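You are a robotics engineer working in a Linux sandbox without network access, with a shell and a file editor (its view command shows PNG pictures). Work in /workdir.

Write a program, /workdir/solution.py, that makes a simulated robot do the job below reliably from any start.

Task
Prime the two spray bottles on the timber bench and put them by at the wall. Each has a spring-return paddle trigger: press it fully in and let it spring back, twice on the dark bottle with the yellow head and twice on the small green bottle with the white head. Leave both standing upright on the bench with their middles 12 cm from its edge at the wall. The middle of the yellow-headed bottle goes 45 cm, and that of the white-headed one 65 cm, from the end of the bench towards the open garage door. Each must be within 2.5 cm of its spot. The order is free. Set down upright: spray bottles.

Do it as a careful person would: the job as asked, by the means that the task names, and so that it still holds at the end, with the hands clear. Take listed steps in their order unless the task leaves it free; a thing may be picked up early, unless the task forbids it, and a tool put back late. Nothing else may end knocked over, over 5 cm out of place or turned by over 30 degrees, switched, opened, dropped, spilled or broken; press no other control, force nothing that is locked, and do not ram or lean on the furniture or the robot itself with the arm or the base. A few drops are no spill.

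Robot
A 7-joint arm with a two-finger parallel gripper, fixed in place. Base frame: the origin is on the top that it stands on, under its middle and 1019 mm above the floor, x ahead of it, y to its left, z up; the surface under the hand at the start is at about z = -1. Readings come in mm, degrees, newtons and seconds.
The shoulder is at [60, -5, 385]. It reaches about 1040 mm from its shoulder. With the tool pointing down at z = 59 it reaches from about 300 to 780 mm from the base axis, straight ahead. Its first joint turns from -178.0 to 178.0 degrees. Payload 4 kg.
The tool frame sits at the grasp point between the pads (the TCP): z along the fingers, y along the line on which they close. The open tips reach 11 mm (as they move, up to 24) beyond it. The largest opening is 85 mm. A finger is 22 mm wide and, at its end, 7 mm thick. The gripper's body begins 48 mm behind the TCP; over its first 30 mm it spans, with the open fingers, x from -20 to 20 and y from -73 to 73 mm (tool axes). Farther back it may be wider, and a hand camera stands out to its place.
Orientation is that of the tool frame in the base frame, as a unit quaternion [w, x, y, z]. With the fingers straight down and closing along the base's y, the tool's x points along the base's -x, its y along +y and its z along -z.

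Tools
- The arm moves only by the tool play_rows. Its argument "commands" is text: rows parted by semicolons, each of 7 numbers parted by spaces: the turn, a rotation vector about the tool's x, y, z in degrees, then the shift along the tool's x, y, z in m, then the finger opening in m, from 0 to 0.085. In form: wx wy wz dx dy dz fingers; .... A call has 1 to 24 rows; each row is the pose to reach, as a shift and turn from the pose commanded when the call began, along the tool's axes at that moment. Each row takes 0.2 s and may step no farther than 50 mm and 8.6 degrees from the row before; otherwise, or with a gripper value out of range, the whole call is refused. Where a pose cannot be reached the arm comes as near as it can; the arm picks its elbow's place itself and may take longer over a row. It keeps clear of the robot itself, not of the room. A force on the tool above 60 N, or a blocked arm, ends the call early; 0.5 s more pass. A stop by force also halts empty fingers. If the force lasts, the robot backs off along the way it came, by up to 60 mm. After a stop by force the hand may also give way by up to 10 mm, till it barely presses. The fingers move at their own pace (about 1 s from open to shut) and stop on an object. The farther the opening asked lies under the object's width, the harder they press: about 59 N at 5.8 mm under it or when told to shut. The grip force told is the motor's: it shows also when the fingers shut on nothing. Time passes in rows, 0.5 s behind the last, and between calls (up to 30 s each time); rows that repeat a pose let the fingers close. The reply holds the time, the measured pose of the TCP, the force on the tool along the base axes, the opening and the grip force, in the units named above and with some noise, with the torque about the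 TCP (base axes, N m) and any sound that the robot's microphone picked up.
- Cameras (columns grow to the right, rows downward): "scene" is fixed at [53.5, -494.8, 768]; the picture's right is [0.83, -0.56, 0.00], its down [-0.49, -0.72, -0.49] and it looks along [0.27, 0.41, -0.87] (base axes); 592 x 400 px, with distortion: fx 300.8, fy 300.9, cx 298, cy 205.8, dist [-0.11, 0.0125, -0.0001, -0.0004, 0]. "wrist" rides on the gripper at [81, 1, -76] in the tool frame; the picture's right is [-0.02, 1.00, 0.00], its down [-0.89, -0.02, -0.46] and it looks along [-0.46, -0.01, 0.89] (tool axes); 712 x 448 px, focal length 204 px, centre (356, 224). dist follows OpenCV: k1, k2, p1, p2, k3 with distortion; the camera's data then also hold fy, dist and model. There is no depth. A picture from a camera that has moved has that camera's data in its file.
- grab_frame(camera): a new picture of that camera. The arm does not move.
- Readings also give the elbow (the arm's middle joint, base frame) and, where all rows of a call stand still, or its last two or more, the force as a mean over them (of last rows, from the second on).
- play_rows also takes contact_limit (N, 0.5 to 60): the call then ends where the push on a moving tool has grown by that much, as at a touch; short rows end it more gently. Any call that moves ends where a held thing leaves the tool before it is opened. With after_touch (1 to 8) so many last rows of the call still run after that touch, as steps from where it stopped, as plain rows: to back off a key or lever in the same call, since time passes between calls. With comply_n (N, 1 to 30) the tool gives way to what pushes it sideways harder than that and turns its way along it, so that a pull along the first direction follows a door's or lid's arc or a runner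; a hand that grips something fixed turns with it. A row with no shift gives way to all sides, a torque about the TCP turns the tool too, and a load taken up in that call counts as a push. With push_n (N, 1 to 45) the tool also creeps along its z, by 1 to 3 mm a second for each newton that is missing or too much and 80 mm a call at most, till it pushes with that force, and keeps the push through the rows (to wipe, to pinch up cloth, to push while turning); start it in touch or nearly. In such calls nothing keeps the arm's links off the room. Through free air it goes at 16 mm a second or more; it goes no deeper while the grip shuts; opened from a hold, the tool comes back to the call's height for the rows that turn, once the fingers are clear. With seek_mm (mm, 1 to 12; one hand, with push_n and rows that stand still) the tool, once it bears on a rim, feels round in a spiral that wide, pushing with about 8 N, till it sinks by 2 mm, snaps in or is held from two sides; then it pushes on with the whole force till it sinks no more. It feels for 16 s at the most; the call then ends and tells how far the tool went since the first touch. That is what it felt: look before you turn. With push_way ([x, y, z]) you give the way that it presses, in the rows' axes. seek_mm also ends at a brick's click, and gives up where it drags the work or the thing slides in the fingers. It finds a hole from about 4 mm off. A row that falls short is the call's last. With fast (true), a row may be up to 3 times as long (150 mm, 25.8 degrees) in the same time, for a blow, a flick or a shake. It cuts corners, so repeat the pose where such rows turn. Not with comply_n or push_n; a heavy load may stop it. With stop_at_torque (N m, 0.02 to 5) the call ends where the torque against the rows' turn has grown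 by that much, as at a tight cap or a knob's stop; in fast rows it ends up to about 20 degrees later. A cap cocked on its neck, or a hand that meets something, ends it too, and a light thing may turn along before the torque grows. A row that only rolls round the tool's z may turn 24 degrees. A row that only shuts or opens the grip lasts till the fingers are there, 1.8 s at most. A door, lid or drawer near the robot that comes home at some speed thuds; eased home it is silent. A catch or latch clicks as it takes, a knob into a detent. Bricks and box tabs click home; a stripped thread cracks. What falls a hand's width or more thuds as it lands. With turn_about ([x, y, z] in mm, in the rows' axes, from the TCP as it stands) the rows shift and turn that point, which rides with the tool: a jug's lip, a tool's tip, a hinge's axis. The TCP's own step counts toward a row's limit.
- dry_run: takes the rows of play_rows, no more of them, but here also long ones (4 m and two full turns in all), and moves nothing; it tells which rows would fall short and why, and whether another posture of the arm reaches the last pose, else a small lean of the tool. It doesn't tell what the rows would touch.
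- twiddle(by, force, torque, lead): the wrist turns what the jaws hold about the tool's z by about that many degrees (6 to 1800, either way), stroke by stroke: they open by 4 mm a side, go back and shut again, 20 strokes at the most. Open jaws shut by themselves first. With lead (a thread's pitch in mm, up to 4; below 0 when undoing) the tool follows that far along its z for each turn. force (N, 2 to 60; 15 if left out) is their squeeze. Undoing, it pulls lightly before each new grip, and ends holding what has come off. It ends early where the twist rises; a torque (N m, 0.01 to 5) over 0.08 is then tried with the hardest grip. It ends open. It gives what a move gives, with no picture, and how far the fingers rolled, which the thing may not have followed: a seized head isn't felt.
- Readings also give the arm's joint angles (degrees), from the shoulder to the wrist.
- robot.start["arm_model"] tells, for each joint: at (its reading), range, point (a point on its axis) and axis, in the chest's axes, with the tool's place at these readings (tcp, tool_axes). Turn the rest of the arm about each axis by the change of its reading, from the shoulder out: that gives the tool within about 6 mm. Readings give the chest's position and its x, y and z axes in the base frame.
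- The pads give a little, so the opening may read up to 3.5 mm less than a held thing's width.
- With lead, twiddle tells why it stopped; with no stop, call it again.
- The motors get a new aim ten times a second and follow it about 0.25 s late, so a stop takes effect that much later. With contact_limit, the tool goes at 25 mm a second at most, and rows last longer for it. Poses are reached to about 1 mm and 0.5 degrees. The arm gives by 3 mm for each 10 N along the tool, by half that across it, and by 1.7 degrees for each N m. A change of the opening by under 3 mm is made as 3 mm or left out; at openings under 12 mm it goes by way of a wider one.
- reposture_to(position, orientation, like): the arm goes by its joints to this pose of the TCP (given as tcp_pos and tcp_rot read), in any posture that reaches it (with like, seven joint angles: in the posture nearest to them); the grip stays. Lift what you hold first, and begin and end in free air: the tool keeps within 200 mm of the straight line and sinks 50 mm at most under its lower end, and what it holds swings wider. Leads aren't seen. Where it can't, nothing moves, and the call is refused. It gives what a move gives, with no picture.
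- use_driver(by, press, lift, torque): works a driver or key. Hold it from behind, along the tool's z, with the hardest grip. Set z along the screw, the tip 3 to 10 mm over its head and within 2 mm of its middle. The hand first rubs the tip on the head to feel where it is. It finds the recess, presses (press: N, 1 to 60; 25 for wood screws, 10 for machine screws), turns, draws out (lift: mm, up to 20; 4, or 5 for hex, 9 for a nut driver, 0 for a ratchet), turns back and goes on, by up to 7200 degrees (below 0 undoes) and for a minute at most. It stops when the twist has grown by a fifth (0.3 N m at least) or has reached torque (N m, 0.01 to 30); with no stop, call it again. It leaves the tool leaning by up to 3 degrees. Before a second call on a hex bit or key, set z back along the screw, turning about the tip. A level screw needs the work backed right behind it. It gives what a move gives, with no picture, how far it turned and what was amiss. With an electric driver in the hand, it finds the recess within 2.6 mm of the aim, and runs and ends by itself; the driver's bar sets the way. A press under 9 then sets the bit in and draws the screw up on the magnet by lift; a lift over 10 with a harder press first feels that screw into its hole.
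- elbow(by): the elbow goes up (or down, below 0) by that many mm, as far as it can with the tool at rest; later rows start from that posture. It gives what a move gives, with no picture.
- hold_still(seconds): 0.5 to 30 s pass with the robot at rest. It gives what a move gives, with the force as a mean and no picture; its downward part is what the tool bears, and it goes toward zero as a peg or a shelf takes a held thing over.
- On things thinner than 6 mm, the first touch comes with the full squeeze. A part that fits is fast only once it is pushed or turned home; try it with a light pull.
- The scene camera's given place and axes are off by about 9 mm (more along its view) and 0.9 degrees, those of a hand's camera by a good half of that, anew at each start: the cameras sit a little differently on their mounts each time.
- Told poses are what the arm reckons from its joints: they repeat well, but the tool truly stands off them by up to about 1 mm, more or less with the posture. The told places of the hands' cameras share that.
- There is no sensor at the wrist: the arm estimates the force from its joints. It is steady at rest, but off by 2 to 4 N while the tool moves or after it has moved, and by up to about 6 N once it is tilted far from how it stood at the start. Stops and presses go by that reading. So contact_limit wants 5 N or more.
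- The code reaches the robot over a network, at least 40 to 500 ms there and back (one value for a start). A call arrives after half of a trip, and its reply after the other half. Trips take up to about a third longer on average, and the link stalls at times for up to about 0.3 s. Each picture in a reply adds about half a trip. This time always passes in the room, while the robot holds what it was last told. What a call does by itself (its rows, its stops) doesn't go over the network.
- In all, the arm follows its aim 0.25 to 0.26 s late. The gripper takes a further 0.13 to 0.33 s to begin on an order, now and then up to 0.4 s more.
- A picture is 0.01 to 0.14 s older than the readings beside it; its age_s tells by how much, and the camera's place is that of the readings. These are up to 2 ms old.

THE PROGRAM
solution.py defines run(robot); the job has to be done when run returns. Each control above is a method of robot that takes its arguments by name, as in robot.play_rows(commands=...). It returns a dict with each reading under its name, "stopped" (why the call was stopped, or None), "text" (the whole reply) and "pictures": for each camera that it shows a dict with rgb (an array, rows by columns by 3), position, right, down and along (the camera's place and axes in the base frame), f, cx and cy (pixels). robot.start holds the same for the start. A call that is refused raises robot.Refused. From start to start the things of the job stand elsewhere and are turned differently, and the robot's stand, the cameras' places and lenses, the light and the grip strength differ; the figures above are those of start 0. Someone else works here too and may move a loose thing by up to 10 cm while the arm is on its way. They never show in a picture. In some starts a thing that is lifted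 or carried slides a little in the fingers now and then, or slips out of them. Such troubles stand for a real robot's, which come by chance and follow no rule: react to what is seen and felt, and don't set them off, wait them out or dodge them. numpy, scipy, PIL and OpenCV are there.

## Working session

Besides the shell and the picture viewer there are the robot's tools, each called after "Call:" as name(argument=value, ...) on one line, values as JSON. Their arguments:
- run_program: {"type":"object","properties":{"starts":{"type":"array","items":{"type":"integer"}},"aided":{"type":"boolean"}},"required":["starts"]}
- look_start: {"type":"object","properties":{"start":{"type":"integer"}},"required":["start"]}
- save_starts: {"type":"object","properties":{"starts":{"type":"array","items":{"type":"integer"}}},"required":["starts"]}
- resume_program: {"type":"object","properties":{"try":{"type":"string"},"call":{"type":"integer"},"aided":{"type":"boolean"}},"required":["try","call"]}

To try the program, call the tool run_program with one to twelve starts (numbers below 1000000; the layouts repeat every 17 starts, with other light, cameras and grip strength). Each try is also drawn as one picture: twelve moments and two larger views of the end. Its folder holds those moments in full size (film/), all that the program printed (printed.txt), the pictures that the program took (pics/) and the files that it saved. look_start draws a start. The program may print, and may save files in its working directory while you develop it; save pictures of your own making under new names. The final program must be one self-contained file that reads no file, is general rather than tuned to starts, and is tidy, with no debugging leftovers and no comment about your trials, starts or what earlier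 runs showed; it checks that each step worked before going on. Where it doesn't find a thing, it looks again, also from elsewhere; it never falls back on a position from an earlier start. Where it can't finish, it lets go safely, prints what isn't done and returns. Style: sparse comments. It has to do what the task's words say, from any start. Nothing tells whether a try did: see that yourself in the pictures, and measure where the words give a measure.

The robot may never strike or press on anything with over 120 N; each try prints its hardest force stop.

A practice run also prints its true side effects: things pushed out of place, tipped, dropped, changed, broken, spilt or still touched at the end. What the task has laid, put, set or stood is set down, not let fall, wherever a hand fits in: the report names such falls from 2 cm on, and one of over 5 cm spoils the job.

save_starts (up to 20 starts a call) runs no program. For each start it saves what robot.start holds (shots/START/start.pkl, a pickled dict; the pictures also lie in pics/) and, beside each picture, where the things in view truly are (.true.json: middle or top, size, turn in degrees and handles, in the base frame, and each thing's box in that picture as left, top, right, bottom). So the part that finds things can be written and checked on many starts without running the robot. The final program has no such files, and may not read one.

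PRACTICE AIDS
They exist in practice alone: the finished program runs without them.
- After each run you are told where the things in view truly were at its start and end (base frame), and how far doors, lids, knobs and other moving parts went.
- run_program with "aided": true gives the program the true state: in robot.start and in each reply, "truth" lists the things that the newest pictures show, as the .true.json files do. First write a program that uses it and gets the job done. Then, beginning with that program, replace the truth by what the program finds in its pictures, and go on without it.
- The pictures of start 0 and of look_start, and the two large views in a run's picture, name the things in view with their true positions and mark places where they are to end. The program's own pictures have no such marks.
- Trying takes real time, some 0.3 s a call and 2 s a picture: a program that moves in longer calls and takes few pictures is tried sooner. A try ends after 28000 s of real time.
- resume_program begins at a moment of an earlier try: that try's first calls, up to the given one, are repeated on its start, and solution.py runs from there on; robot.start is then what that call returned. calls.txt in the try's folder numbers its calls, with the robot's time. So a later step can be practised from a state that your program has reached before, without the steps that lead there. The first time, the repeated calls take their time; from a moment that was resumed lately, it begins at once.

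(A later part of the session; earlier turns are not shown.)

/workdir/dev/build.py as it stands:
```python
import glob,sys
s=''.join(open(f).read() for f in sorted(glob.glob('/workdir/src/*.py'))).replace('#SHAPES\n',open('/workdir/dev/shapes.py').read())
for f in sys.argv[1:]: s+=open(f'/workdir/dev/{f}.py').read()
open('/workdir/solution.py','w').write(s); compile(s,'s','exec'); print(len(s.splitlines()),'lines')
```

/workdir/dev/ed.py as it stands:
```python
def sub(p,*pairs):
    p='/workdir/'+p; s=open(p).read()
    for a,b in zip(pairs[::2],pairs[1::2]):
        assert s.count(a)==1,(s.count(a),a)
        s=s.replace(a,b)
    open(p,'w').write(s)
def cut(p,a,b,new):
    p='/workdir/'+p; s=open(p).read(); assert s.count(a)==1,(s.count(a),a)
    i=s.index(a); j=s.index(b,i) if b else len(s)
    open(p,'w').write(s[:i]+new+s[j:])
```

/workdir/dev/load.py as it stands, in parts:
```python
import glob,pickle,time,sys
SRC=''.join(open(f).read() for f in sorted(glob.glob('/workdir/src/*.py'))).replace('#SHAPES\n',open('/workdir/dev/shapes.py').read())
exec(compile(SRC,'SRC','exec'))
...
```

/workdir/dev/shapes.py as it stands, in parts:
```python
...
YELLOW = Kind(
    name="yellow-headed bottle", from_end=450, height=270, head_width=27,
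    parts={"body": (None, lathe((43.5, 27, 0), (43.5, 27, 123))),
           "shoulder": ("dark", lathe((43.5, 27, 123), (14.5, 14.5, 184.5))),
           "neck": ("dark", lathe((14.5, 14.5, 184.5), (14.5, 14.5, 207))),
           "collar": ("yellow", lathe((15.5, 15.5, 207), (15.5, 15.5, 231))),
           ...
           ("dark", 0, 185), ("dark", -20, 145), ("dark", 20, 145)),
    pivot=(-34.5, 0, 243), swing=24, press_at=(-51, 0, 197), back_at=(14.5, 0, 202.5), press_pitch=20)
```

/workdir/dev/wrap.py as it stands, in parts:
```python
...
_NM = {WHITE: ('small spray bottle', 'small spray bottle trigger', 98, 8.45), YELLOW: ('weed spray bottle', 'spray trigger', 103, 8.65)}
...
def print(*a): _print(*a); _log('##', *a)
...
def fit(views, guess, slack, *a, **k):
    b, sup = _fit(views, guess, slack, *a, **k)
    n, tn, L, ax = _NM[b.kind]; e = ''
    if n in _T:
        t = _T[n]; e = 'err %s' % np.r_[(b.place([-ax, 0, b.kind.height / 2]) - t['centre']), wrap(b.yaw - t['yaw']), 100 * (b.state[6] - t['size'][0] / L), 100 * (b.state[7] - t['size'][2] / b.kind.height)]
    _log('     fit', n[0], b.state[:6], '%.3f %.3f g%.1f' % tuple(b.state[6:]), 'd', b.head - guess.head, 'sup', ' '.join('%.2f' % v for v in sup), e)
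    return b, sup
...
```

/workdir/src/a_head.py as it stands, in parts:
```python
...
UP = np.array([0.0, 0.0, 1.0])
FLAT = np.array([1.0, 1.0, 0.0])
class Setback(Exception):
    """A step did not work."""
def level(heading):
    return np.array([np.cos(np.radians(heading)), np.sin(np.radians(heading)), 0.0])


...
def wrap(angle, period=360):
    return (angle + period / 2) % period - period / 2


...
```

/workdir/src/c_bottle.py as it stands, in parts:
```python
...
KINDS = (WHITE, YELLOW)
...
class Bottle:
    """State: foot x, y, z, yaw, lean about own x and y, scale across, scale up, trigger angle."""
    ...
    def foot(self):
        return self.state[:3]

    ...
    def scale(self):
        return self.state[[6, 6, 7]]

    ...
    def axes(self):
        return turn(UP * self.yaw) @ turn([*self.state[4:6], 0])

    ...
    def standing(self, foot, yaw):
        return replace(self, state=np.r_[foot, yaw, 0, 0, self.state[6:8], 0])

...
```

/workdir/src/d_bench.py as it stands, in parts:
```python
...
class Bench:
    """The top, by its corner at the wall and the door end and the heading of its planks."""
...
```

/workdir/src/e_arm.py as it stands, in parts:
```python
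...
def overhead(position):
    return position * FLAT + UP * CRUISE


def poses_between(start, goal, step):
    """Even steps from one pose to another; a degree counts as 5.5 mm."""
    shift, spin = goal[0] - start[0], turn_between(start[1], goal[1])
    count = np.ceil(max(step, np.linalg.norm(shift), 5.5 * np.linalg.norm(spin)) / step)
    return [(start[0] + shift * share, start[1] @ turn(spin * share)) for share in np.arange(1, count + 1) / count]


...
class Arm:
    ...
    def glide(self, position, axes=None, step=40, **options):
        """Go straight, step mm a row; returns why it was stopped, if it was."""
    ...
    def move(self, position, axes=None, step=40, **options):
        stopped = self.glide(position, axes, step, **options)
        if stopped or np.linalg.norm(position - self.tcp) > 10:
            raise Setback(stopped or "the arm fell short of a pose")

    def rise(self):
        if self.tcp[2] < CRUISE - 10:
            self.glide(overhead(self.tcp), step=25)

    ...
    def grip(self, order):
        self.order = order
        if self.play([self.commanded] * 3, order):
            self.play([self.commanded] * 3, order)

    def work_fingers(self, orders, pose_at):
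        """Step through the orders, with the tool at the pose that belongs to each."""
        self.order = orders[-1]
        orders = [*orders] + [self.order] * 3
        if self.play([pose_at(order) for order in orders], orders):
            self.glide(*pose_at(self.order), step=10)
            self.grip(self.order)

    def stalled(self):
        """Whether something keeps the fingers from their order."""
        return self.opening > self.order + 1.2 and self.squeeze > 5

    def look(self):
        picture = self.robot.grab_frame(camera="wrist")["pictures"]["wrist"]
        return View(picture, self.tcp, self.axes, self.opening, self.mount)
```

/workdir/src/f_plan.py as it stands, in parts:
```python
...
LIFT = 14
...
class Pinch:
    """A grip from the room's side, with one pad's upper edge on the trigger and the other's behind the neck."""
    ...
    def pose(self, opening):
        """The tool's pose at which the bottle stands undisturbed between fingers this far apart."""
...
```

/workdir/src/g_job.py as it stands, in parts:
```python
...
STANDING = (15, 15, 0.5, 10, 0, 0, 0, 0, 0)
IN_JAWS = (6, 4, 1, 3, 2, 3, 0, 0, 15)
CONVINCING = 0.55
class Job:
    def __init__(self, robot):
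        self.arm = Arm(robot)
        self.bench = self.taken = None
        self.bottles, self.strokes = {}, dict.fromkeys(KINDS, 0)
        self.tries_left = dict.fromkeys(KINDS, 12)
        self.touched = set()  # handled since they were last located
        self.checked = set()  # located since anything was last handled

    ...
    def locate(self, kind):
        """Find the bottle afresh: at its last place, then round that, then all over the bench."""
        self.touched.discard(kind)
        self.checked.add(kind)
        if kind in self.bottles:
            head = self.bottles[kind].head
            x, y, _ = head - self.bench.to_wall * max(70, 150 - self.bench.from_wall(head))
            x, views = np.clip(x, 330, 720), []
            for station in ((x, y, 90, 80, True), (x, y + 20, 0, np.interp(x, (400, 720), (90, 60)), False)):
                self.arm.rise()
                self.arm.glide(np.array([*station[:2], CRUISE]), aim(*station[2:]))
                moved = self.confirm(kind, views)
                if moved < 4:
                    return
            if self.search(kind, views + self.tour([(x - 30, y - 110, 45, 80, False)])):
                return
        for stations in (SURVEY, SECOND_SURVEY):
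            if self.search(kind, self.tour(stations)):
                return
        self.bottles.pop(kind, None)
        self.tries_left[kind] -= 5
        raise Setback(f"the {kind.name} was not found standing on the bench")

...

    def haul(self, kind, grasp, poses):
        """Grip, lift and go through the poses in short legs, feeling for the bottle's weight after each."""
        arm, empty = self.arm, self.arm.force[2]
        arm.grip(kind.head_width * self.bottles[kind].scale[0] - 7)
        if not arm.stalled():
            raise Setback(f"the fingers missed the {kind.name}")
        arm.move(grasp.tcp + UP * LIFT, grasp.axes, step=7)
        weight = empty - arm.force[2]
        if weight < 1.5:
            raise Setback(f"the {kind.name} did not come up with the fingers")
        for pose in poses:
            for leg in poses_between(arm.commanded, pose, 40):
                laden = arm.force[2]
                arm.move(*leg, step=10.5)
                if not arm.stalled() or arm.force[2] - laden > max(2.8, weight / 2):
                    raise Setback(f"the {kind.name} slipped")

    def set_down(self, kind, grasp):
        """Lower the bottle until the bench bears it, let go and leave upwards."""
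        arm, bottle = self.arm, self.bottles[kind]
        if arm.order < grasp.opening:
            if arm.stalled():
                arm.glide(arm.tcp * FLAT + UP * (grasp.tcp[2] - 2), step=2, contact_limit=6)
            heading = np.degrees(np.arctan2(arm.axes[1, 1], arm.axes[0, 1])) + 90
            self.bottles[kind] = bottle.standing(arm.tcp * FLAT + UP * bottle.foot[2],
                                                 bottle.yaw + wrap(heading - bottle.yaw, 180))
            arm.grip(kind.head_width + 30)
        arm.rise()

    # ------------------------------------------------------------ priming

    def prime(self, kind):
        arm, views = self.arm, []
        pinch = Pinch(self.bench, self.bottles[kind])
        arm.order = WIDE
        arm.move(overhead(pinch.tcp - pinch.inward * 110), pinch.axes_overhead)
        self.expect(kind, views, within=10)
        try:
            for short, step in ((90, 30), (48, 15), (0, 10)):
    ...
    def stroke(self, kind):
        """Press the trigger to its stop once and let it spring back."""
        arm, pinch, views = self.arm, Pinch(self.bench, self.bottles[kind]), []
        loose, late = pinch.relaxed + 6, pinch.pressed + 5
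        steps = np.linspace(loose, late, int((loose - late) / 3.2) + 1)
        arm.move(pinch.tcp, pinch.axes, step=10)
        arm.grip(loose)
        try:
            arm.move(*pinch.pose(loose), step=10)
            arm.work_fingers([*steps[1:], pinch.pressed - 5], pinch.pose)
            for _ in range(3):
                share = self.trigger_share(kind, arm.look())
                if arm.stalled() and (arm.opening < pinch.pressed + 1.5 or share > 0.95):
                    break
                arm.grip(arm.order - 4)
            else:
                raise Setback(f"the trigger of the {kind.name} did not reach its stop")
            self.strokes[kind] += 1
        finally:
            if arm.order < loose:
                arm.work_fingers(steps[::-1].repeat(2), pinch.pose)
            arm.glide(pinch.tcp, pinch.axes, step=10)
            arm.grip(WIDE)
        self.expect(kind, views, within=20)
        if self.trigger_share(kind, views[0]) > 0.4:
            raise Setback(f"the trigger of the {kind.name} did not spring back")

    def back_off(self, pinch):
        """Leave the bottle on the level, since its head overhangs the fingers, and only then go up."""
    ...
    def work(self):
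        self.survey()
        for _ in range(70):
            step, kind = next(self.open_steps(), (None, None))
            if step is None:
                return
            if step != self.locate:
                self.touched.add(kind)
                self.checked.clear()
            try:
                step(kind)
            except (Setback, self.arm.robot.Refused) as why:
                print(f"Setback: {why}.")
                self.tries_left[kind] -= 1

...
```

```bash
cd /workdir && cat > dev/x2.py <<'E'
def _truth(kind):
    n,tn,L,ax=_NM[kind]; t=_T[n]; s=t['size'][0]/L
    f=np.array(t['centre'])+level(t['yaw'])*ax*s; f[2]=t['foot_top_z'][0]
    return Bottle(kind,np.r_[f,t['yaw'],0,0,s,t['size'][2]/kind.height,0])
def _run(robot):
    job=Job(robot); arm=job.arm; robot.grab_frame(camera='scene'); arm.look(); bench=Bench(np.zeros(3),0.)
    for kind,trials in TRIALS:
        n,tn,_,_=_NM[kind]
        for front,rear,dz in trials:
            b=_truth(kind); k2=replace(kind,press_at=(front[0],0,front[1]),back_at=(rear[0],0,rear[1]))
            pinch=Pinch(bench,Bottle(k2,b.state+np.r_[0,0,dz,np.zeros(6)]))
            if arm.tcp[2]>300:
                arm.order=85; arm.move(overhead(pinch.tcp-pinch.inward*110),pinch.axes_overhead); arm.move(pinch.tcp-pinch.inward*90,pinch.axes); arm.look()
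            loose,late=pinch.relaxed+9,pinch.pressed+5
            steps=np.linspace(loose,late,int((loose-late)/3.2)+1)
            arm.glide(*pinch.pose(loose),step=10); arm.grip(loose); n0=arm.squeeze
            arm.work_fingers([*steps[1:],pinch.pressed-5],pinch.pose)
            t=_T[n]; b1=_truth(kind)
            s=f"{n[0]} {front[1]} {rear[1]} dz{dz} {n0:.0f}N | {arm.opening-pinch.pressed:.1f} {arm.squeeze:.0f}N g{_T[tn]['now']} t{t['tilt']} {((b1.foot-b.foot)@b.axes).round()} Fz{robot.last['wrist_force'][2]:.0f}"
            arm.work_fingers(steps[::-1].repeat(2),pinch.pose)
            s+=f" | t{_T[n]['tilt']}"
            arm.grip(85)
            b2=_truth(kind); print(s,'walk',((b2.foot-b.foot)@b.axes)[:2].round(),b2.yaw-b.yaw,_T[n]['tilt'])
            if _T[n]['tilt']>2: arm.look(); robot.grab_frame(camera='scene'); return
        job.back_off(Pinch(bench,_truth(kind)))
def Y(f,r): return (-52.5+(f-192.5)*0.313,f),(14.5,r)
W=((-44.4,174),(16,183))
TRIALS=[(YELLOW,[(*Y(f,r),dz) for f,r in ((201,205),(199,205),(203,205)) for dz in (0,3,-3)]+[(*Y(201,205),-5),(*Y(201,205),5),(*Y(201,205),-7)])]
E
python3 dev/build.py wrap x2; sed -n 80,88p runs/017_start103/calls.txt | cut -c1-120
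```

```text
1157 lines
80 132.9 s play_rows
81 134.8 s play_rows
82 135.0 s grab_frame
83 136.3 s play_rows
84 138.6 s play_rows
85 141.6 s play_rows
86 143.4 s play_rows
87 143.6 s grab_frame
88 146.1 s play_rows
```

Call:
resume_program(try="017_start103", call=85, aided=true)

```text
start 103: the program ran to its end; ended at 294 s after 68 calls; force stops 0; side effects: none; picture: runs/018_start103/film.png
truly, at the start (base frame, mm): spray trigger middle [689.0, 107.0, 205.0], turned to -0.0 degrees (shut 0.0, open 24.0); small spray bottle trigger middle [508.0, 68.0, 191.0], turned to -0.0 degrees (shut 0.0, open 20.0); weed spray bottle middle [719.0, 98.0, 127.0], turned -17.0 degrees; timber bench top top [424.0, 52.0, -4.0], turned -1.0 degrees; small spray bottle middle [539.0, 68.0, 118.0], turned -1.0 degrees; sander switch middle [696.0, -139.0, 116.0], slid to 0.0 (shut 0.0, open 12.0); orbital sander middle [757.0, -98.0, 74.0], turned -9.0 degrees; sander pad middle [710.0, -91.0, 3.0], turned to 0.0 degrees (shut 0.0, open 360.0)
truly, at the end (base frame, mm): spray trigger middle [602.0, 225.0, 205.0], turned to -0.0 degrees (shut 0.0, open 24.0); small spray bottle trigger middle [435.0, 207.0, 191.0], turned to -0.0 degrees (shut 0.0, open 20.0); weed spray bottle middle [631.0, 211.0, 127.0], turned -25.0 degrees; timber bench top top [424.0, 52.0, -4.0], turned -1.0 degrees; small spray bottle middle [466.0, 208.0, 118.0], turned 3.0 degrees; sander switch middle [696.0, -139.0, 116.0], slid to 0.0 (shut 0.0, open 12.0); orbital sander middle [757.0, -98.0, 74.0], turned -9.0 degrees
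truly, parts that move: spray trigger turns from 0 (shut) to 24 (open) degrees: -0 at the start, -0 to 24 on the way, -0 at the end; small spray bottle trigger turns from 0 (shut) to 20 (open) degrees: -0 at the start, -0 to 20 on the way, -0 at the end; sander switch slides from 0 (shut) to 12 (open) mm: 0 at the start, 0 to 0 on the way, 0 at the end; sander pad turns from 0 (shut) to 360 (open) degrees: 0 at the start, 0 to 0 on the way, 0 at the end
w 201 205 dz0 0N | 0.1 31N g24.0 t0 [-0.  2.  0.] Fz4 | t0 walk [-0. -0.] -1.0 0
w 201 205 dz3 0N | 0.1 32N g24.0 t0 [1. 2. 0.] Fz4 | t0 walk [2. 1.] -1.0 0
w 201 205 dz-3 0N | 0.1 30N g24.0 t1 [-0.  2.  0.] Fz4 | t0 walk [-1. -0.] -1.0 0
w 199 205 dz0 0N | 0.0 32N g24.0 t0 [2. 1. 0.] Fz3 | t1 walk [-4.  2.] -1.0 0
w 199 205 dz3 0N | 0.0 32N g24.0 t1 [2. 1. 0.] Fz3 | t0 walk [ 3. -1.] -1.0 0
w 199 205 dz-3 0N | -0.4 26N g24.0 t0 [1. 1. 0.] Fz3 | t1 walk [-3. -0.] -1.0 0
w 203 205 dz0 0N | 0.1 30N g24.0 t1 [0. 3. 0.] Fz6 | t0 walk [-0.  1.] -1.0 0
w 203 205 dz3 0N | 0.1 31N g24.0 t0 [1. 0. 0.] Fz0 | t0 walk [ 2. -2.] -1.0 0
w 203 205 dz-3 0N | 0.1 32N g24.0 t1 [-1.  1.  0.] Fz7 | t0 walk [-2.  0.] -1.0 0
w 201 205 dz-5 0N | -0.3 31N g24.0 t2 [-2.  1.  0.] Fz6 | t1 walk [-4.  0.] -1.0 0
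w 201 205 dz5 0N | 0.1 35N g24.0 t2 [ 4.  1. -1.] Fz2 | t1 walk [ 3. -4.] 0.0 0
w 201 205 dz-7 0N | 0.1 33N g24.0 t2 [0. 2. 0.] Fz6 | t2 walk [-23.  -4.] -2.0 0
calls 68 pics 3 cpu 0
```

```bash
cd /workdir && sed -i 's/^TRIALS=.*/TRIALS=[(YELLOW,[(*Y(f,r),dz) for f,r in ((201,205),(202,205)) for dz in (0,2,-2,4,-4)]),(WHITE,[(*W,dz) for dz in (0,3,-3,-5,5,-7)])]/' dev/x2.py && python3 dev/build.py wrap x2
```

```text
1157 lines
```

Call:
resume_program(try="011_start3", call=46, aided=true)

```text
start 3: the program ran to its end; ended at 299 s after 97 calls; force stops 0; side effects: plant mister is still touched; picture: runs/019_start3/film.png
truly, at the start (base frame, mm): 
truly, at the end (base frame, mm): spray trigger middle [604.0, 277.0, 215.0], turned to -0.0 degrees (shut 0.0, open 24.0); small spray bottle trigger middle [416.0, 224.0, 175.0], turned to -0.0 degrees (shut 0.0, open 20.0); weed spray bottle middle [637.0, 271.0, 131.0], turned -10.0 degrees; timber bench top top [404.0, 80.0, -9.0], turned 7.0 degrees; small spray bottle middle [453.0, 224.0, 108.0], turned 7.0 degrees; orbital sander middle [753.0, -27.0, 69.0], turned -1.0 degrees; sander pad middle [705.0, -26.0, -2.0], turned to 0.0 degrees (shut 0.0, open 360.0); sander switch middle [698.0, -74.0, 111.0], slid to 0.0 (shut 0.0, open 12.0)
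truly, parts that move: spray trigger turns from 0 (shut) to 24 (open) degrees: -0 at the start, -0 to 24 on the way, -0 at the end; small spray bottle trigger turns from 0 (shut) to 20 (open) degrees: -0 at the start, -0 to 20 on the way, -0 at the end; sander switch slides from 0 (shut) to 12 (open) mm: 0 at the start, 0 to 0 on the way, 0 at the end; sander pad turns from 0 (shut) to 360 (open) degrees: 0 at the start, 0 to 0 on the way, 0 at the end
w 201 205 dz0 0N | 0.0 19N g24.0 t0 [1. 1. 0.] Fz8 | t0 walk [1. 1.] -1.0 0
w 201 205 dz2 0N | 0.0 19N g24.0 t0 [-0.  1.  0.] Fz6 | t0 walk [2. 0.] -1.0 0
w 201 205 dz-2 0N | 0.0 16N g23.9 t0 [1. 2. 0.] Fz8 | t0 walk [-1.  1.] 0.0 0
w 201 205 dz4 0N | 0.4 18N g23.9 t2 [ 4.  2. -1.] Fz5 | t0 walk [4. 0.] -1.0 0
w 201 205 dz-4 0N | 0.0 17N g24.0 t0 [1. 2. 0.] Fz6 | t0 walk [-0.  2.] -1.0 0
w 202 205 dz0 0N | 0.0 18N g24.0 t0 [-0.  2.  0.] Fz8 | t0 walk [-0.  2.] 0.0 0
w 202 205 dz2 0N | 0.0 17N g24.0 t0 [-0.  1.  0.] Fz7 | t0 walk [1. 0.] -1.0 0
w 202 205 dz-2 0N | 0.0 20N g24.0 t1 [-0.  2.  0.] Fz7 | t0 walk [-0.  2.] 1.0 0
w 202 205 dz4 1N | 2.0 18N g24.0 t0 [-0.  3.  0.] Fz6 | t0 walk [5. 1.] 0.0 0
w 202 205 dz-4 0N | 0.4 18N g24.0 t1 [-2.  3.  0.] Fz8 | t0 walk [-0.  1.] -1.0 0
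s 174 183 dz0 0N | 0.3 19N g20.0 t0 [0. 0. 0.] Fz7 | t0 walk [0. 0.] 0.0 0
s 174 183 dz3 0N | 1.8 20N g20.0 t0 [-0. -1.  0.] Fz3 | t0 walk [ 1. -2.] 0.0 0
s 174 183 dz-3 0N | -1.5 20N g20.0 t0 [-1.  0.  0.] Fz8 | t0 walk [ 1. -0.] 0.0 0
s 174 183 dz-5 0N | -2.6 19N g20.0 t0 [-1.  0.  0.] Fz7 | t0 walk [-0.  0.] 1.0 0
s 174 183 dz5 0N | 2.9 22N g20.0 t1 [1. 1. 0.] Fz5 | t0 walk [ 4. -3.] -2.0 0
s 174 183 dz-7 0N | -5.0 0N g-0.0 t0 [-2.  0.  0.] Fz5 | t5 walk [ 19. -10.] 1.0 6
calls 97 pics 6 cpu 1
```

```bash
cd /workdir && python3 - <<'E'
exec(open('dev/ed.py').read())
sub('dev/shapes.py','press_at=(-51, 0, 197), back_at=(14.5, 0, 202.5)','press_at=(-49.8, 0, 201), back_at=(14.5, 0, 205)')
sub('src/g_job.py','pinch.relaxed + 6, pinch','pinch.relaxed + 9, pinch','arm.move(*pinch.pose(loose), step=10)','arm.glide(*pinch.pose(loose), step=10)')
E
cat dev/h.py; ALL=1 python3 dev/h.py 016 017 | cut -c1-170
```

```text
import re,sys,glob
for r in sorted(sum((glob.glob(f'/workdir/runs/{a}*') for a in sys.argv[1:]),[])):
    L=open(r+'/log.txt').read().split('\n'); cur=[]; prev=None
    def flush(tail):
        if not cur: return
        P=[np.array(c[0]) for c in cur]; k=0 if len(cur[1][4])<2 else int(np.argmin([np.hypot(*(np.array(b[0])-P[1])[:2]) for b in cur[1][4]]))
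        if tail or ALL: print(r[-9:],'sw'[k],cur[0][5],' '.join(f"{c[1]:.1f}"+(f"/{c[2]}" if i==1 or abs(c[2]-cur[i-1][2])>.5 and 1<i<len(cur)-1 else '')+(f"(z{c[4][k][2]-cur[0][4][k][2]}"+(f" t{c[4][k][1]}" if c[4][k][1]>1 else '')+")" if c[4] else '') for i,c in enumerate(cur[:-1])),tail[-22:])
        cur.clear()
    import numpy as np,os; ALL=os.environ.get('ALL')
    for l in L:
        m=re.match(r'(\d+) \d+s (\S+) \[([^]]*)\].* F \[([^]]*)\] op \S+/(\S+) (\d+)N',l)
        if m:
            c=(list(map(float,m[3].split())),float(m[4].split()[2]),float(m[5]),int(m[6]),[(list(map(float,a.split())),int(t),int(z)) for a,t,z in re.findall(r' [sw]\[([^]]*)\] y\S+ t(\d+) z(-?\d+)',l)],m[1])
            if 'haul' in m[2] or (cur and 'set_down' in m[2]):
                if not cur: cur.append(prev)
                cur.append(c)
            else: flush('')
            prev=c
        elif l.startswith('##'): flush(l)
_start101 s 24 0.4(z0) 0.4/24.4(z0) -2.2(z14) -2.6(z13) -1.9(z14) -0.5(z14) -2.2(z14) -1.9(z14) 2.7(z0) 1.3(z0) 1.1/54.0(z0) headed bottle slipped.
_start101 w 47 -0.4(z0) -0.2/24.4(z0) 1.2(z0) 1.9(z0) 1.9/56.8(z0) e up with the fingers.
_start101 w 62 0.0(z0) 0.1/24.4(z0) -4.7(z13) -2.7(z14) -2.6(z13) -2.2(z14) -2.3(z14) 3.4(z0) 1.8(z0) 1.7/56.8(z0) headed bottle slipped.
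_start101 w 84 1.6(z0) 1.4/24.4(z0) -2.5(z14) -3.9(z15) -0.2(z0) 2.3/56.8(z0) 
_start102 s 24 1.7(z0) 1.7/24.1(z0) -3.6(z13) -3.6(z14) -1.7(z14) 3.2(z0) 0.5/54.4(z0) 
_start102 w 41 0.8(z0) 1.3/25.2(z0) -3.9(z12) 3.7/25.9(z0 t2) -1.3/25.2(z-1) 1.2/57.6(z0) headed bottle slipped.
_start102 w 59 0.7(z0) 2.1/25.2(z0) -5.8(z13) 0.3(z0) -3.1(z0) -0.8/57.6(z0) headed bottle slipped.
_start102 w 75 0.9(z0) 0.7/25.2(z0) -5.8(z13) -4.9(z13) -4.9(z14) -0.2(z0) 1.0/57.6(z0) 
_start103 s 24 1.2(z0) 1.5/24.4(z0) -4.1(z14) -4.0(z14) -5.0(z14) -4.7(z15) -4.8(z15) -1.0(z0) 0.2/54.7(z0) 
_start103 w 43 2.2(z0) 2.2/24.4(z0) -5.9(z13) -2.3(z14) -2.0(z14) -2.9(z8) -0.8(z0) 0.7/57.5(z0) 
_start103 w 143 2.0(z0) 2.0/24.4(z0) -5.5(z14) -4.0(z14) 0.1(z0) -1.1/57.5(z0) 
_start104 s 24 1.2(z0) -0.1/23.6(z0) -3.2(z14) -3.0(z13) -2.1(z13) -2.1(z13) -5.2(z10) -2.8(z10) -2.9(z9) -3.4(z9) -3.9(z8) -1.1(z0) 1.0/54.0(z0) 
_start104 w 47 1.1(z0) 1.0/24.8(z0) -4.6(z12) -4.9(z13) -5.5(z13) 2.4(z0 t2) 1.4(z0 t2) 0.1/57.2(z0) headed bottle slipped.
_start104 w 67 0.6(z0) 0.5/24.8(z0) -6.9(z14) 1.9(z-2 t4) -2.4(z-2 t3) -0.9/57.6(z0) headed bottle slipped.
_start104 w 85 0.5(z0) 0.8/24.8(z0) -7.2(z14) -2.8(z14) 0.0(z0) 2.3/57.2(z0) headed bottle slipped.
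_start104 w 101 1.7(z0) 1.7/24.8(z0) -4.6(z13) 0.1(z-1 t2) -1.7(z-1 t2) 1.1/57.2(z0) headed bottle slipped.
_start104 w 119 0.3(z0) -0.5/24.8(z0) -0.5(z0) -3.4(z0) -2.1/57.2(z0) e up with the fingers.
_start104 w 134 2.5(z0) 2.5/24.8(z0) -4.2(z14) -3.6(z13) -0.9(z0) 0.4/57.2(z0) 
7_start14 s 24 0.6(z0) 2.8/24.1(z0) -5.7(z13) -5.6(z14) -5.2(z14) -4.3(z14) -5.6(z14) -6.3(z14) -6.7(z14) -4.6(z0) 1.5/54.5(z0) 
7_start14 w 45 1.3(z0) 3.4/26.1(z0) -4.2(z15) -4.6(z15) -4.7(z14) -4.9(z14) -4.6(z15) -3.3(z14) 1.7(z0) 0.5/57.1(z0) 
7_start16 s 24 0.8(z0) 1.2/24.4(z0) -6.3(z12) -6.1(z13) -5.4(z13) -6.6(z13) -6.2(z13) -6.1(z12) -5.3(z12) -4.0(z0) -1.2/54.0(z0) 
7_start16 w 45 -1.2(z0) -0.7/24.4(z0) -7.0(z16) -4.0(z15) -1.9(z0) -0.9/56.9(z0) headed bottle slipped.
7_start16 w 61 -0.5(z0) -0.5/24.4(z0) -5.2(z16) -4.3(z16) -4.9(z15) -4.1(z16) -4.9(z16) -1.1(z0) 0.3/56.9(z0) 
```

```bash
cd /workdir && python3 - <<'E'
exec(open('dev/ed.py').read())
cut('src/g_job.py','    def haul(self','    # ------------------------------------------------------------ priming','''    def haul(self, kind, grasp, poses):
        """Grip, lift and go through the poses in short legs, checking the hold after each."""
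        arm, empty = self.arm, self.arm.force[2]
        arm.grip(kind.head_width * self.bottles[kind].scale[0] - 7)
        if not arm.stalled():
            raise Setback(f"the fingers missed the {kind.name}")
        for pose in [(grasp.tcp + UP * LIFT, grasp.axes), *poses]:
            for leg in poses_between(arm.commanded, pose, 40):
                arm.move(*leg, step=10.5)
                if not (arm.stalled() and self.hangs(kind, empty - arm.force[2])):
                    raise Setback(f"the {kind.name} slipped")

    def under_hand(self, kind, clearance):
        arm, bottle = self.arm, self.bottles[kind]
        heading = np.degrees(np.arctan2(arm.axes[1, 1], arm.axes[0, 1])) + 90
        return bottle.standing(arm.tcp * FLAT + UP * (bottle.foot[2] + clearance),
                               bottle.yaw + wrap(heading - bottle.yaw, 180))

    def hangs(self, kind, weight):
        """Whether the gripped bottle is clear of the bench; the felt weight is too rough for a light one."""
        seen, support = fit([self.arm.look()], self.under_hand(kind, LIFT / 2), IN_HAND)
        if weight > 4.5:
            return True
        if support[0] > CONVINCING:
            return seen.foot[2] > self.bottles[kind].foot[2] + 4 and seen.lean < 7
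        return weight > 1.5

    def set_down(self, kind, grasp):
        """Lower the bottle until the bench bears it, let go and leave upwards."""
        arm = self.arm
        if arm.order < grasp.opening:
            if arm.stalled():
                arm.glide(arm.tcp * FLAT + UP * (grasp.tcp[2] - 2), step=2, contact_limit=6)
            self.bottles[kind] = self.under_hand(kind, 0)
            arm.grip(kind.head_width + 30)
        arm.rise()

''')
sub('src/g_job.py','IN_JAWS = (','IN_HAND = (20, 10, 7, 3, 2, 5, 0, 0, 0)\nIN_JAWS = (','dict.fromkeys(KINDS, 12)','dict.fromkeys(KINDS, 16)','range(70)','range(100)','self.tries_left[kind] -= 5','self.tries_left[kind] -= 7')
E
python3 dev/build.py wrap
```

```text
1138 lines
```

Call:
run_program(starts=[104,101,105,106,107,108,109,110], aided=true)

```text
start 104: the program ran to its end; ended at 224 s after 141 calls; force stops 0; side effects: none; picture: runs/020_start104/film.png
truly, at the start (base frame, mm): spray trigger middle [752.0, 82.0, 201.0], turned to -0.0 degrees (shut 0.0, open 24.0); small spray bottle trigger middle [500.0, -91.0, 172.0], turned to -0.0 degrees (shut 0.0, open 20.0); weed spray bottle middle [784.0, 82.0, 123.0], turned 0.0 degrees; timber bench top top [420.0, 30.0, -7.0], turned 1.0 degrees; small spray bottle middle [530.0, -91.0, 105.0], turned 1.0 degrees; sander switch middle [697.0, -155.0, 113.0], slid to 0.0 (shut 0.0, open 12.0); orbital sander middle [757.0, -113.0, 71.0], turned -7.0 degrees; sander pad middle [709.0, -107.0, -1.0], turned to 0.0 degrees (shut 0.0, open 360.0)
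truly, at the end (base frame, mm): spray trigger middle [630.0, 191.0, 201.0], turned to -0.0 degrees (shut 0.0, open 24.0); small spray bottle trigger middle [435.0, 184.0, 172.0], turned to -0.0 degrees (shut 0.0, open 20.0); weed spray bottle middle [662.0, 190.0, 123.0], turned -3.0 degrees; timber bench top top [420.0, 30.0, -7.0], turned 1.0 degrees; small spray bottle middle [465.0, 185.0, 105.0], turned 1.0 degrees
truly, parts that move: spray trigger turns from 0 (shut) to 24 (open) degrees: -0 at the start, -0 to 24 on the way, -0 at the end; small spray bottle trigger turns from 0 (shut) to 20 (open) degrees: -0 at the start, -0 to 20 on the way, -0 at the end; sander switch slides from 0 (shut) to 12 (open) mm: 0 at the start, 0 to 0 on the way, 0 at the end; sander pad turns from 0 (shut) to 360 (open) degrees: 0 at the start, 0 to 0 on the way, 0 at the end
Done: the white-headed bottle had 2 of 2 strokes and stands 4 mm from its spot.
Done: the yellow-headed bottle had 2 of 2 strokes and stands 1 mm from its spot.
calls 139 pics 50 cpu 10

start 101: the program ran to its end; ended at 240 s after 137 calls; force stops 0; side effects: none; picture: runs/020_start101/film.png
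truly, at the start (base frame, mm): spray trigger middle [741.0, 125.0, 213.0], turned to -0.0 degrees (shut 0.0, open 24.0); small spray bottle trigger middle [488.0, -19.0, 179.0], turned to -0.0 degrees (shut 0.0, open 20.0); weed spray bottle middle [771.0, 116.0, 132.0], turned -16.0 degrees; timber bench top top [407.0, 48.0, -3.0], turned 5.0 degrees; small spray bottle middle [519.0, -17.0, 111.0], turned 5.0 degrees; sander switch middle [696.0, -116.0, 117.0], slid to 0.0 (shut 0.0, open 12.0); orbital sander middle [753.0, -70.0, 75.0], turned -3.0 degrees
truly, at the end (base frame, mm): spray trigger middle [604.0, 226.0, 213.0], turned to -0.0 degrees (shut 0.0, open 24.0); small spray bottle trigger middle [402.0, 200.0, 179.0], turned to -0.0 degrees (shut 0.0, open 20.0); weed spray bottle middle [636.0, 221.0, 132.0], turned -9.0 degrees; timber bench top top [407.0, 48.0, -3.0], turned 5.0 degrees; small spray bottle middle [433.0, 204.0, 111.0], turned 8.0 degrees
truly, parts that move: spray trigger turns from 0 (shut) to 24 (open) degrees: -0 at the start, -0 to 24 on the way, -0 at the end; small spray bottle trigger turns from 0 (shut) to 20 (open) degrees: -0 at the start, -0 to 20 on the way, -0 at the end; sander switch slides from 0 (shut) to 12 (open) mm: 0 at the start, 0 to 0 on the way, 0 at the end; sander pad turns from 0 (shut) to 360 (open) degrees: 0 at the start, 0 to 0 on the way, 0 at the end
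Done: the white-headed bottle had 2 of 2 strokes and stands 0 mm from its spot.
Done: the yellow-headed bottle had 2 of 2 strokes and stands 3 mm from its spot.
calls 135 pics 48 cpu 11

start 105: the program ran to its end; ended at 208 s after 137 calls; force stops 0; side effects: none; picture: runs/020_start105/film.png
truly, at the start (base frame, mm): spray trigger middle [764.0, 197.0, 215.0], turned to -0.0 degrees (shut 0.0, open 24.0); small spray bottle trigger middle [545.0, 72.0, 176.0], turned to -0.0 degrees (shut 0.0, open 20.0); weed spray bottle middle [796.0, 189.0, 131.0], turned -13.0 degrees; timber bench top top [404.0, 80.0, -9.0], turned 7.0 degrees; small spray bottle middle [576.0, 76.0, 107.0], turned 7.0 degrees; sander switch middle [698.0, -75.0, 111.0], slid to 0.0 (shut 0.0, open 12.0); orbital sander middle [753.0, -27.0, 69.0], turned -1.0 degrees; sander pad middle [705.0, -26.0, -2.0], turned to 0.0 degrees (shut 0.0, open 360.0)
truly, at the end (base frame, mm): spray trigger middle [596.0, 270.0, 215.0], turned to -0.0 degrees (shut 0.0, open 24.0); small spray bottle trigger middle [397.0, 235.0, 176.0], turned to -0.0 degrees (shut 0.0, open 20.0); weed spray bottle middle [629.0, 266.0, 131.0], turned -7.0 degrees; timber bench top top [404.0, 80.0, -9.0], turned 7.0 degrees; small spray bottle middle [427.0, 239.0, 107.0], turned 7.0 degrees
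truly, parts that move: spray trigger turns from 0 (shut) to 24 (open) degrees: -0 at the start, -0 to 24 on the way, -0 at the end; small spray bottle trigger turns from 0 (shut) to 20 (open) degrees: -0 at the start, -0 to 20 on the way, -0 at the end; sander switch slides from 0 (shut) to 12 (open) mm: 0 at the start, 0 to 0 on the way, 0 at the end; sander pad turns from 0 (shut) to 360 (open) degrees: 0 at the start, 0 to 0 on the way, 0 at the end
Done: the white-headed bottle had 2 of 2 strokes and stands 2 mm from its spot.
Done: the yellow-headed bottle had 2 of 2 strokes and stands 4 mm from its spot.
calls 135 pics 48 cpu 10

start 106: the program ran to its end; ended at 211 s after 135 calls; force stops 0; side effects: none; picture: runs/020_start106/film.png
truly, at the start (base frame, mm): spray trigger middle [683.0, 126.0, 206.0], turned to -0.0 degrees (shut 0.0, open 24.0); small spray bottle trigger middle [524.0, 41.0, 176.0], turned to -0.0 degrees (shut 0.0, open 20.0); weed spray bottle middle [712.0, 111.0, 127.0], turned -26.0 degrees; timber bench top top [368.0, 33.0, -4.0], turned 0.0 degrees; small spray bottle middle [557.0, 41.0, 108.0], turned 0.0 degrees; sander switch middle [642.0, -155.0, 116.0], slid to 0.0 (shut 0.0, open 12.0); orbital sander middle [703.0, -114.0, 74.0], turned -8.0 degrees; sander pad middle [655.0, -107.0, 2.0], turned to 0.0 degrees (shut 0.0, open 360.0)
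truly, at the end (base frame, mm): spray trigger middle [580.0, 199.0, 206.0], turned to -0.0 degrees (shut 0.0, open 24.0); small spray bottle trigger middle [379.0, 189.0, 176.0], turned to -0.0 degrees (shut 0.0, open 20.0); weed spray bottle middle [611.0, 192.0, 127.0], turned -14.0 degrees; timber bench top top [368.0, 33.0, -4.0], turned 0.0 degrees; small spray bottle middle [412.0, 189.0, 108.0], turned 0.0 degrees
truly, parts that move: spray trigger turns from 0 (shut) to 24 (open) degrees: -0 at the start, -0 to 24 on the way, -0 at the end; small spray bottle trigger turns from 0 (shut) to 20 (open) degrees: -0 at the start, -0 to 20 on the way, -0 at the end; sander switch slides from 0 (shut) to 12 (open) mm: 0 at the start, 0 to 0 on the way, 0 at the end; sander pad turns from 0 (shut) to 360 (open) degrees: 0 at the start, 0 to 0 on the way, 0 at the end
Done: the white-headed bottle had 2 of 2 strokes and stands 2 mm from its spot.
Done: the yellow-headed bottle had 2 of 2 strokes and stands 1 mm from its spot.
calls 133 pics 47 cpu 10

start 107: the program ran to its end; ended at 225 s after 137 calls; force stops 0; side effects: none; picture: runs/020_start107/film.png
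truly, at the start (base frame, mm): spray trigger middle [744.0, 60.0, 218.0], turned to -0.0 degrees (shut 0.0, open 24.0); small spray bottle trigger middle [431.0, -96.0, 164.0], turned to -0.0 degrees (shut 0.0, open 20.0); weed spray bottle middle [775.0, 51.0, 134.0], turned -16.0 degrees; timber bench top top [421.0, 25.0, -6.0], turned -6.0 degrees; small spray bottle middle [463.0, -99.0, 100.0], turned -6.0 degrees; sander switch middle [675.0, -189.0, 114.0], slid to 0.0 (shut 0.0, open 12.0); orbital sander middle [740.0, -154.0, 72.0], turned -14.0 degrees; sander pad middle [693.0, -143.0, 1.0], turned to 0.0 degrees (shut 0.0, open 360.0)
truly, at the end (base frame, mm): spray trigger middle [644.0, 168.0, 218.0], turned to -0.0 degrees (shut 0.0, open 24.0); small spray bottle trigger middle [445.0, 176.0, 164.0], turned to -0.0 degrees (shut 0.0, open 20.0); weed spray bottle middle [675.0, 158.0, 134.0], turned -18.0 degrees; timber bench top top [421.0, 25.0, -6.0], turned -6.0 degrees; small spray bottle middle [477.0, 173.0, 100.0], turned -5.0 degrees
truly, parts that move: spray trigger turns from 0 (shut) to 24 (open) degrees: -0 at the start, -0 to 24 on the way, -0 at the end; small spray bottle trigger turns from 0 (shut) to 20 (open) degrees: -0 at the start, -0 to 20 on the way, -0 at the end; sander switch slides from 0 (shut) to 12 (open) mm: 0 at the start, 0 to 0 on the way, 0 at the end; sander pad turns from 0 (shut) to 360 (open) degrees: 0 at the start, 0 to 0 on the way, 0 at the end
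Done: the white-headed bottle had 2 of 2 strokes and stands 3 mm from its spot.
Done: the yellow-headed bottle had 2 of 2 strokes and stands 2 mm from its spot.
calls 135 pics 48 cpu 11

start 108: the program ran to its end; ended at 186 s after 137 calls; force stops 0; side effects: none; picture: runs/020_start108/film.png
truly, at the start (base frame, mm): spray trigger middle [744.0, 134.0, 212.0], turned to -0.0 degrees (shut 0.0, open 24.0); small spray bottle trigger middle [402.0, -13.0, 170.0], turned to -0.0 degrees (shut 0.0, open 20.0); weed spray bottle middle [774.0, 124.0, 129.0], turned -18.0 degrees; timber bench top top [354.0, 42.0, -8.0], turned -4.0 degrees; small spray bottle middle [433.0, -15.0, 103.0], turned -4.0 degrees; sander switch middle [614.0, -166.0, 112.0], slid to 0.0 (shut 0.0, open 12.0); orbital sander middle [677.0, -130.0, 70.0], turned -12.0 degrees
truly, at the end (base frame, mm): spray trigger middle [583.0, 189.0, 212.0], turned to -0.0 degrees (shut 0.0, open 24.0); small spray bottle trigger middle [378.0, 192.0, 170.0], turned to -0.0 degrees (shut 0.0, open 20.0); weed spray bottle middle [613.0, 178.0, 129.0], turned -20.0 degrees; timber bench top top [354.0, 42.0, -8.0], turned -4.0 degrees; small spray bottle middle [410.0, 190.0, 103.0], turned -3.0 degrees
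truly, parts that move: spray trigger turns from 0 (shut) to 24 (open) degrees: -0 at the start, -0 to 24 on the way, -0 at the end; small spray bottle trigger turns from 0 (shut) to 20 (open) degrees: -0 at the start, -0 to 20 on the way, -0 at the end; sander switch slides from 0 (shut) to 12 (open) mm: 0 at the start, 0 to 0 on the way, 0 at the end; sander pad turns from 0 (shut) to 360 (open) degrees: 0 at the start, 0 to 0 on the way, 0 at the end
Done: the white-headed bottle had 2 of 2 strokes and stands 3 mm from its spot.
Done: the yellow-headed bottle had 2 of 2 strokes and stands 6 mm from its spot.
calls 135 pics 48 cpu 10

start 109: the program ran to its end; ended at 360 s after 223 calls; force stops 0; side effects: none; picture: runs/020_start109/film.png
truly, at the start (base frame, mm): spray trigger middle [648.0, 131.0, 211.0], turned to -0.0 degrees (shut 0.0, open 24.0); small spray bottle trigger middle [463.0, -68.0, 188.0], turned to -0.0 degrees (shut 0.0, open 20.0); weed spray bottle middle [682.0, 133.0, 130.0], turned 2.0 degrees; timber bench top top [333.0, 65.0, -5.0], turned 3.0 degrees; small spray bottle middle [494.0, -67.0, 115.0], turned 3.0 degrees
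truly, at the end (base frame, mm): spray trigger middle [542.0, 232.0, 211.0], turned to -0.0 degrees (shut 0.0, open 24.0); small spray bottle trigger middle [333.0, 222.0, 188.0], turned to -0.0 degrees (shut 0.0, open 20.0); weed spray bottle middle [576.0, 232.0, 130.0], turned 1.0 degrees; timber bench top top [333.0, 65.0, -5.0], turned 3.0 degrees; small spray bottle middle [363.0, 223.0, 115.0], turned 3.0 degrees
truly, parts that move: spray trigger turns from 0 (shut) to 24 (open) degrees: -0 at the start, -0 to -0 on the way, -0 at the end; small spray bottle trigger turns from 0 (shut) to 20 (open) degrees: -0 at the start, -0 to 20 on the way, -0 at the end; sander switch slides from 0 (shut) to 12 (open) mm: 0 at the start, 0 to 0 on the way, 0 at the end; sander pad turns from 0 (shut) to 360 (open) degrees: 0 at the start, 0 to 0 on the way, 0 at the end
Setback: the white-headed bottle slipped.
Setback: the yellow-headed bottle is not where it was last seen.
Setback: the yellow-headed bottle is not where it was last seen.
Setback: the yellow-headed bottle is not where it was last seen.
Setback: the yellow-headed bottle is not where it was last seen.
Setback: the yellow-headed bottle is not where it was last seen.
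Setback: the yellow-headed bottle is not where it was last seen.
Setback: the yellow-headed bottle is not where it was last seen.
Setback: the yellow-headed bottle is not where it was last seen.
Setback: the yellow-headed bottle is not where it was last seen.
Setback: the yellow-headed bottle is not where it was last seen.
Setback: the yellow-headed bottle is not where it was last seen.
Setback: the yellow-headed bottle is not where it was last seen.
Setback: the yellow-headed bottle is not where it was last seen.
Setback: the yellow-headed bottle is not where it was last seen.
Setback: the yellow-headed bottle is not where it was last seen.
Setback: the yellow-headed bottle is not where it was last seen.
Done: the white-headed bottle had 2 of 2 strokes and stands 1 mm from its spot.
Not done: the yellow-headed bottle had 0 of 2 strokes and stands 2 mm from its spot.
calls 220 pics 94 cpu 16

start 110: the program ran to its end; ended at 202 s after 139 calls; force stops 0; side effects: none; picture: runs/020_start110/film.png
truly, at the start (base frame, mm): spray trigger middle [802.0, 88.0, 212.0], turned to -0.0 degrees (shut 0.0, open 24.0); small spray bottle trigger middle [531.0, -7.0, 170.0], turned to -0.0 degrees (shut 0.0, open 20.0); weed spray bottle middle [831.0, 70.0, 132.0], turned -32.0 degrees; timber bench top top [415.0, 41.0, -3.0], turned 0.0 degrees; small spray bottle middle [562.0, -7.0, 105.0], turned 0.0 degrees; sander switch middle [688.0, -149.0, 117.0], slid to 0.0 (shut 0.0, open 12.0)
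truly, at the end (base frame, mm): spray trigger middle [620.0, 210.0, 213.0], turned to -0.0 degrees (shut 0.0, open 24.0); small spray bottle trigger middle [429.0, 198.0, 170.0], turned to -0.0 degrees (shut 0.0, open 20.0); weed spray bottle middle [653.0, 201.0, 132.0], turned -15.0 degrees; timber bench top top [415.0, 41.0, -3.0], turned 0.0 degrees; small spray bottle middle [460.0, 198.0, 105.0], turned 1.0 degrees
truly, parts that move: spray trigger turns from 0 (shut) to 24 (open) degrees: -0 at the start, -0 to 24 on the way, -0 at the end; small spray bottle trigger turns from 0 (shut) to 20 (open) degrees: -0 at the start, -0 to 20 on the way, -0 at the end; sander switch slides from 0 (shut) to 12 (open) mm: 0 at the start, 0 to 0 on the way, 0 at the end; sander pad turns from 0 (shut) to 360 (open) degrees: 0 at the start, 0 to 0 on the way, 0 at the end
Done: the white-headed bottle had 2 of 2 strokes and stands 5 mm from its spot.
Done: the yellow-headed bottle had 2 of 2 strokes and stands 12 mm from its spot.
calls 137 pics 49 cpu 10
```

```bash
cd /workdir && python3 dev/sum.py 020; grep -n "Setback" runs/020_start109/log.txt | head -3; awk '/Setback: the yellow/{c++} c<2' runs/020_start109/log.txt | tail -32 | sed -E 's/ q \[[^]]*\] ely -?[0-9]+//; s/ +/ /g' | cut -c1-200
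```

```text
020_start101 B(-5,-6,2,-0.3) [-6 -7] [-3 -6] tilt1 sup0.77 err[2 1 4 1] q357 [24 81 95] ely133 46N carries2 setb0
020_start104 B(1,-4,-1,-0.4) [ 1 -5] [-1 -2] tilt0 sup0.74 err[2 2 7 1] q357 [40 72 91] ely128 40N carries2 setb0
020_start105 B(-1,-3,0,-0.5) [-4 -5] [ 0 -1] tilt1 sup0.70 err[67 30 10  5] q357 [ 18  83 101] ely165 45N carries2 setb0
020_start106 B(1,-4,1,0.2) [-1 -4] [-2 -2] tilt1 sup0.73 err[ 3  1 14  1] q357 [14 80 95] ely103 32N carries2 setb0
020_start107 B(-3,-5,1,0.3) [-4 -7] [-5 -2] tilt1 sup0.75 err[3 2 8 1] q357 [57 81 92] ely167 27N carries2 setb0
020_start108 B(-1,-6,3,-0.2) [ 0 -8] [ 3 -6] tilt1 sup0.75 err[8 2 6 1] q357 [ 67 103  93] ely173 68N carries2 setb0
020_start109 B(-5,-4,3,-0.1) [-7 -4] [ 6 -5] tilt4 sup0.30 err[ 14   7  10 180] q357 [ 28  80 103] ely122 20N carries3 setb17
020_start110 B(6,-0,-3,-0.4) [-1 -3] [-8  2] tilt2 sup0.61 err[4 3 7 2] q357 [31 88 91] ely183 84N carries2 setb0
72:## Setback: the white-headed bottle slipped.
204:## Setback: the yellow-headed bottle is not where it was last seen.
214:## Setback: the yellow-headed bottle is not where it was last seen.
116 191s prime/stroke [367 216 165] F [-1.8 0.4 -0.5] op 41.2/46.8 20N s[363 223 115] y3 t0 z-5 g20 w[576 232 130] y1 t0 z-5 g-0 
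117 pic 44 prime/stroke s[363 223 115] y3 t0 z-5 g20 w[576 232 130] y1 t0 z-5 g-0
 fit s [369.6 226.4 -2.1 2.5 0.9 0.5] 1.004 0.987 g19.7 d [ 0.3 -1. -0.7] sup 1.00 err [-0.8 1.3 1.8 -0.5 0.4 -1.3]
 fit s [369.6 226.5 -2.1 2.5 0.9 0.5] 1.004 0.987 g19.6 d [ 0.3 -1. -0.7] sup 1.00 err [-0.8 1.4 1.9 -0.5 0.4 -1.3]
 fit s [369.6 226.4 -2. 2.5 0.8 0.5] 1.004 0.987 g19.7 d [ 0.3 -0.9 -0.7] sup 1.00 err [-0.8 1.4 1.9 -0.5 0.4 -1.3]
118 195s prime/stroke [359 219 165] F [-0.8 -0.4 -0.5] op 70.3/70.4 0N s[363 223 115] y3 t0 z-5 g-0 w[576 232 130] y1 t0 z-5 g-0 
119 197s prime/stroke [359 218 165] F [-2.5 -0.2 -0.3] op 70.3/70.4 0N s[363 223 115] y3 t0 z-5 g-0 w[576 232 130] y1 t0 z-5 g-0 
120 199s prime/stroke [359 218 165] F [-2.5 -0.2 -0.2] op 85.0/85.2 0N s[363 223 115] y3 t0 z-5 g-0 w[576 232 130] y1 t0 z-5 g-0 
121 pic 45 expect/confirm s[363 223 115] y3 t0 z-5 g-0 w[576 232 130] y1 t0 z-5 g-0
 fit s [371.4 224.6 -1.3 3.1 0. 0. ] 1.004 0.987 g0.0 d [0.1 0.3 0.1] sup 0.95 err [-0. 1.1 2.6 0.1 0.4 -1.3]
 fit s [370. 225.7 -1.7 2.8 0.5 0.4] 1.004 0.987 g0.2 d [ 0.3 -0.5 -0.4] sup 0.98 err [-0.6 1.4 2.3 -0.2 0.4 -1.3]
 fit s [369.8 225.6 -1.7 2.7 0.4 0.5] 1.004 0.987 g0.2 d [ 0.3 -0.5 -0.4] sup 0.97 err [-0.6 1.4 2.2 -0.3 0.4 -1.3]
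 fit s [369.7 225.6 -1.7 2.7 0.4 0.5] 1.004 0.987 g0.2 d [ 0.3 -0.6 -0.4] sup 0.97 err [-0.6 1.4 2.2 -0.3 0.4 -1.3]
122 201s prime/back_off [359 218 165] F [-2.5 -0.2 -0.2] op 85.0/85.2 0N s[363 223 115] y3 t0 z-5 g-0 w[576 232 130] y1 t0 z-5 g-0 
123 203s prime/back_off [364 129 165] F [-2.1 1.7 0.1] op 85.0/85.2 0N s[363 223 115] y3 t0 z-5 g-0 w[576 232 130] y1 t0 z-5 g-0 
124 206s prime/back_off [365 109 401] F [-1.2 0.1 -1.5] op 85.0/85.2 0N s[363 223 115] y3 t0 z-5 g-0 w[576 232 130] y1 t0 z-5 g-0 
125 207s work/locate [375 154 400] F [ 1.5 -0.5 -0.2] op 85.0/85.2 0N s[363 223 115] y3 t0 z-5 g-0 w[576 232 130] y1 t0 z-5 g-0 
126 pic 46 locate/confirm s[363 223 115] y3 t0 z-5 g-0 w[576 232 130] y1 t0 z-5 g-0
 fit s [371.4 222.8 -1.3 2.7 0. 0. ] 1.004 0.987 g0.0 d [-0. -1.8 -0. ] sup 0.94 err [-0. -0.6 2.6 -0.3 0.4 -1.3]
127 210s work/prime [576 119 400] F [-2. 0.4 0.3] op 85.0/85.2 0N s[363 223 115] y3 t0 z-5 g-0 w[576 232 130] y1 t0 z-5 g-0 
128 pic 47 expect/confirm s[363 223 115] y3 t0 z-5 g-0 w[576 232 130] y1 t0 z-5 g-0
 fit w [ 557.9 239.8 -1.4 -189. 0. 0. ] 1.012 0.959 g0.0 d [-1.8 7.1 0. ] sup 0.32 err [ -9.4 6.5 -2. 170. 1.2 -4.1]
## Setback: the yellow-headed bottle is not where it was last seen.
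129 213s work/locate [564 162 400] F [-1. -0.3 0.5] op 85.0/85.2 0N s[363 223 115] y3 t0 z-5 g-0 w[576 232 130] y1 t0 z-5 g-0 
130 pic 48 locate/confirm s[363 223 115] y3 t0 z-5 g-0 w[576 232 130] y1 t0 z-5 g-0
 fit w [ 557.8 236.7 -1.5 -186.5 0. 0. ] 1.012 0.959 g0.0 d [-2. 3.9 -0. ] sup 0.40 err [ -9.5 3.7 -2. 172.5 1.2 -4.1]
131 217s work/locate [563 182 401] F [-0.2 0. -1.1] op 85.0/85.2 0N s[363 223 115] y3 t0 z-5 g-0 w[576 232 130] y1 t0 z-5 g-0 
132 pic 49 locate/confirm s[363 223 115] y3 t0 z-5 g-0 w[576 232 130] y1 t0 z-5 g-0
 fit w [ 559.8 232.9 -1.4 -180.2 0. 0. ] 1.012 0.959 g0.0 d [0. 0.1 0. ] sup 0.32 0.76 err [ -7.4 0.9 -1.9 178.8 1.2 -4.1]
133 221s work/prime [577 119 399] F [0. 0.9 0.5] op 85.0/85.2 0N s[363 223 115] y3 t0 z-5 g-0 w[576 232 130] y1 t0 z-5 g-0 
134 pic 50 expect/confirm s[363 223 115] y3 t0 z-5 g-0 w[576 232 130] y1 t0 z-5 g-0
 fit w [ 559.1 238.9 -1.4 -188.6 0. 0. ] 1.012 0.959 g0.0 d [-0.7 5.9 0. ] sup 0.30 err [ -8.2 5.5 -1.9 170.4 1.2 -4.1]
```

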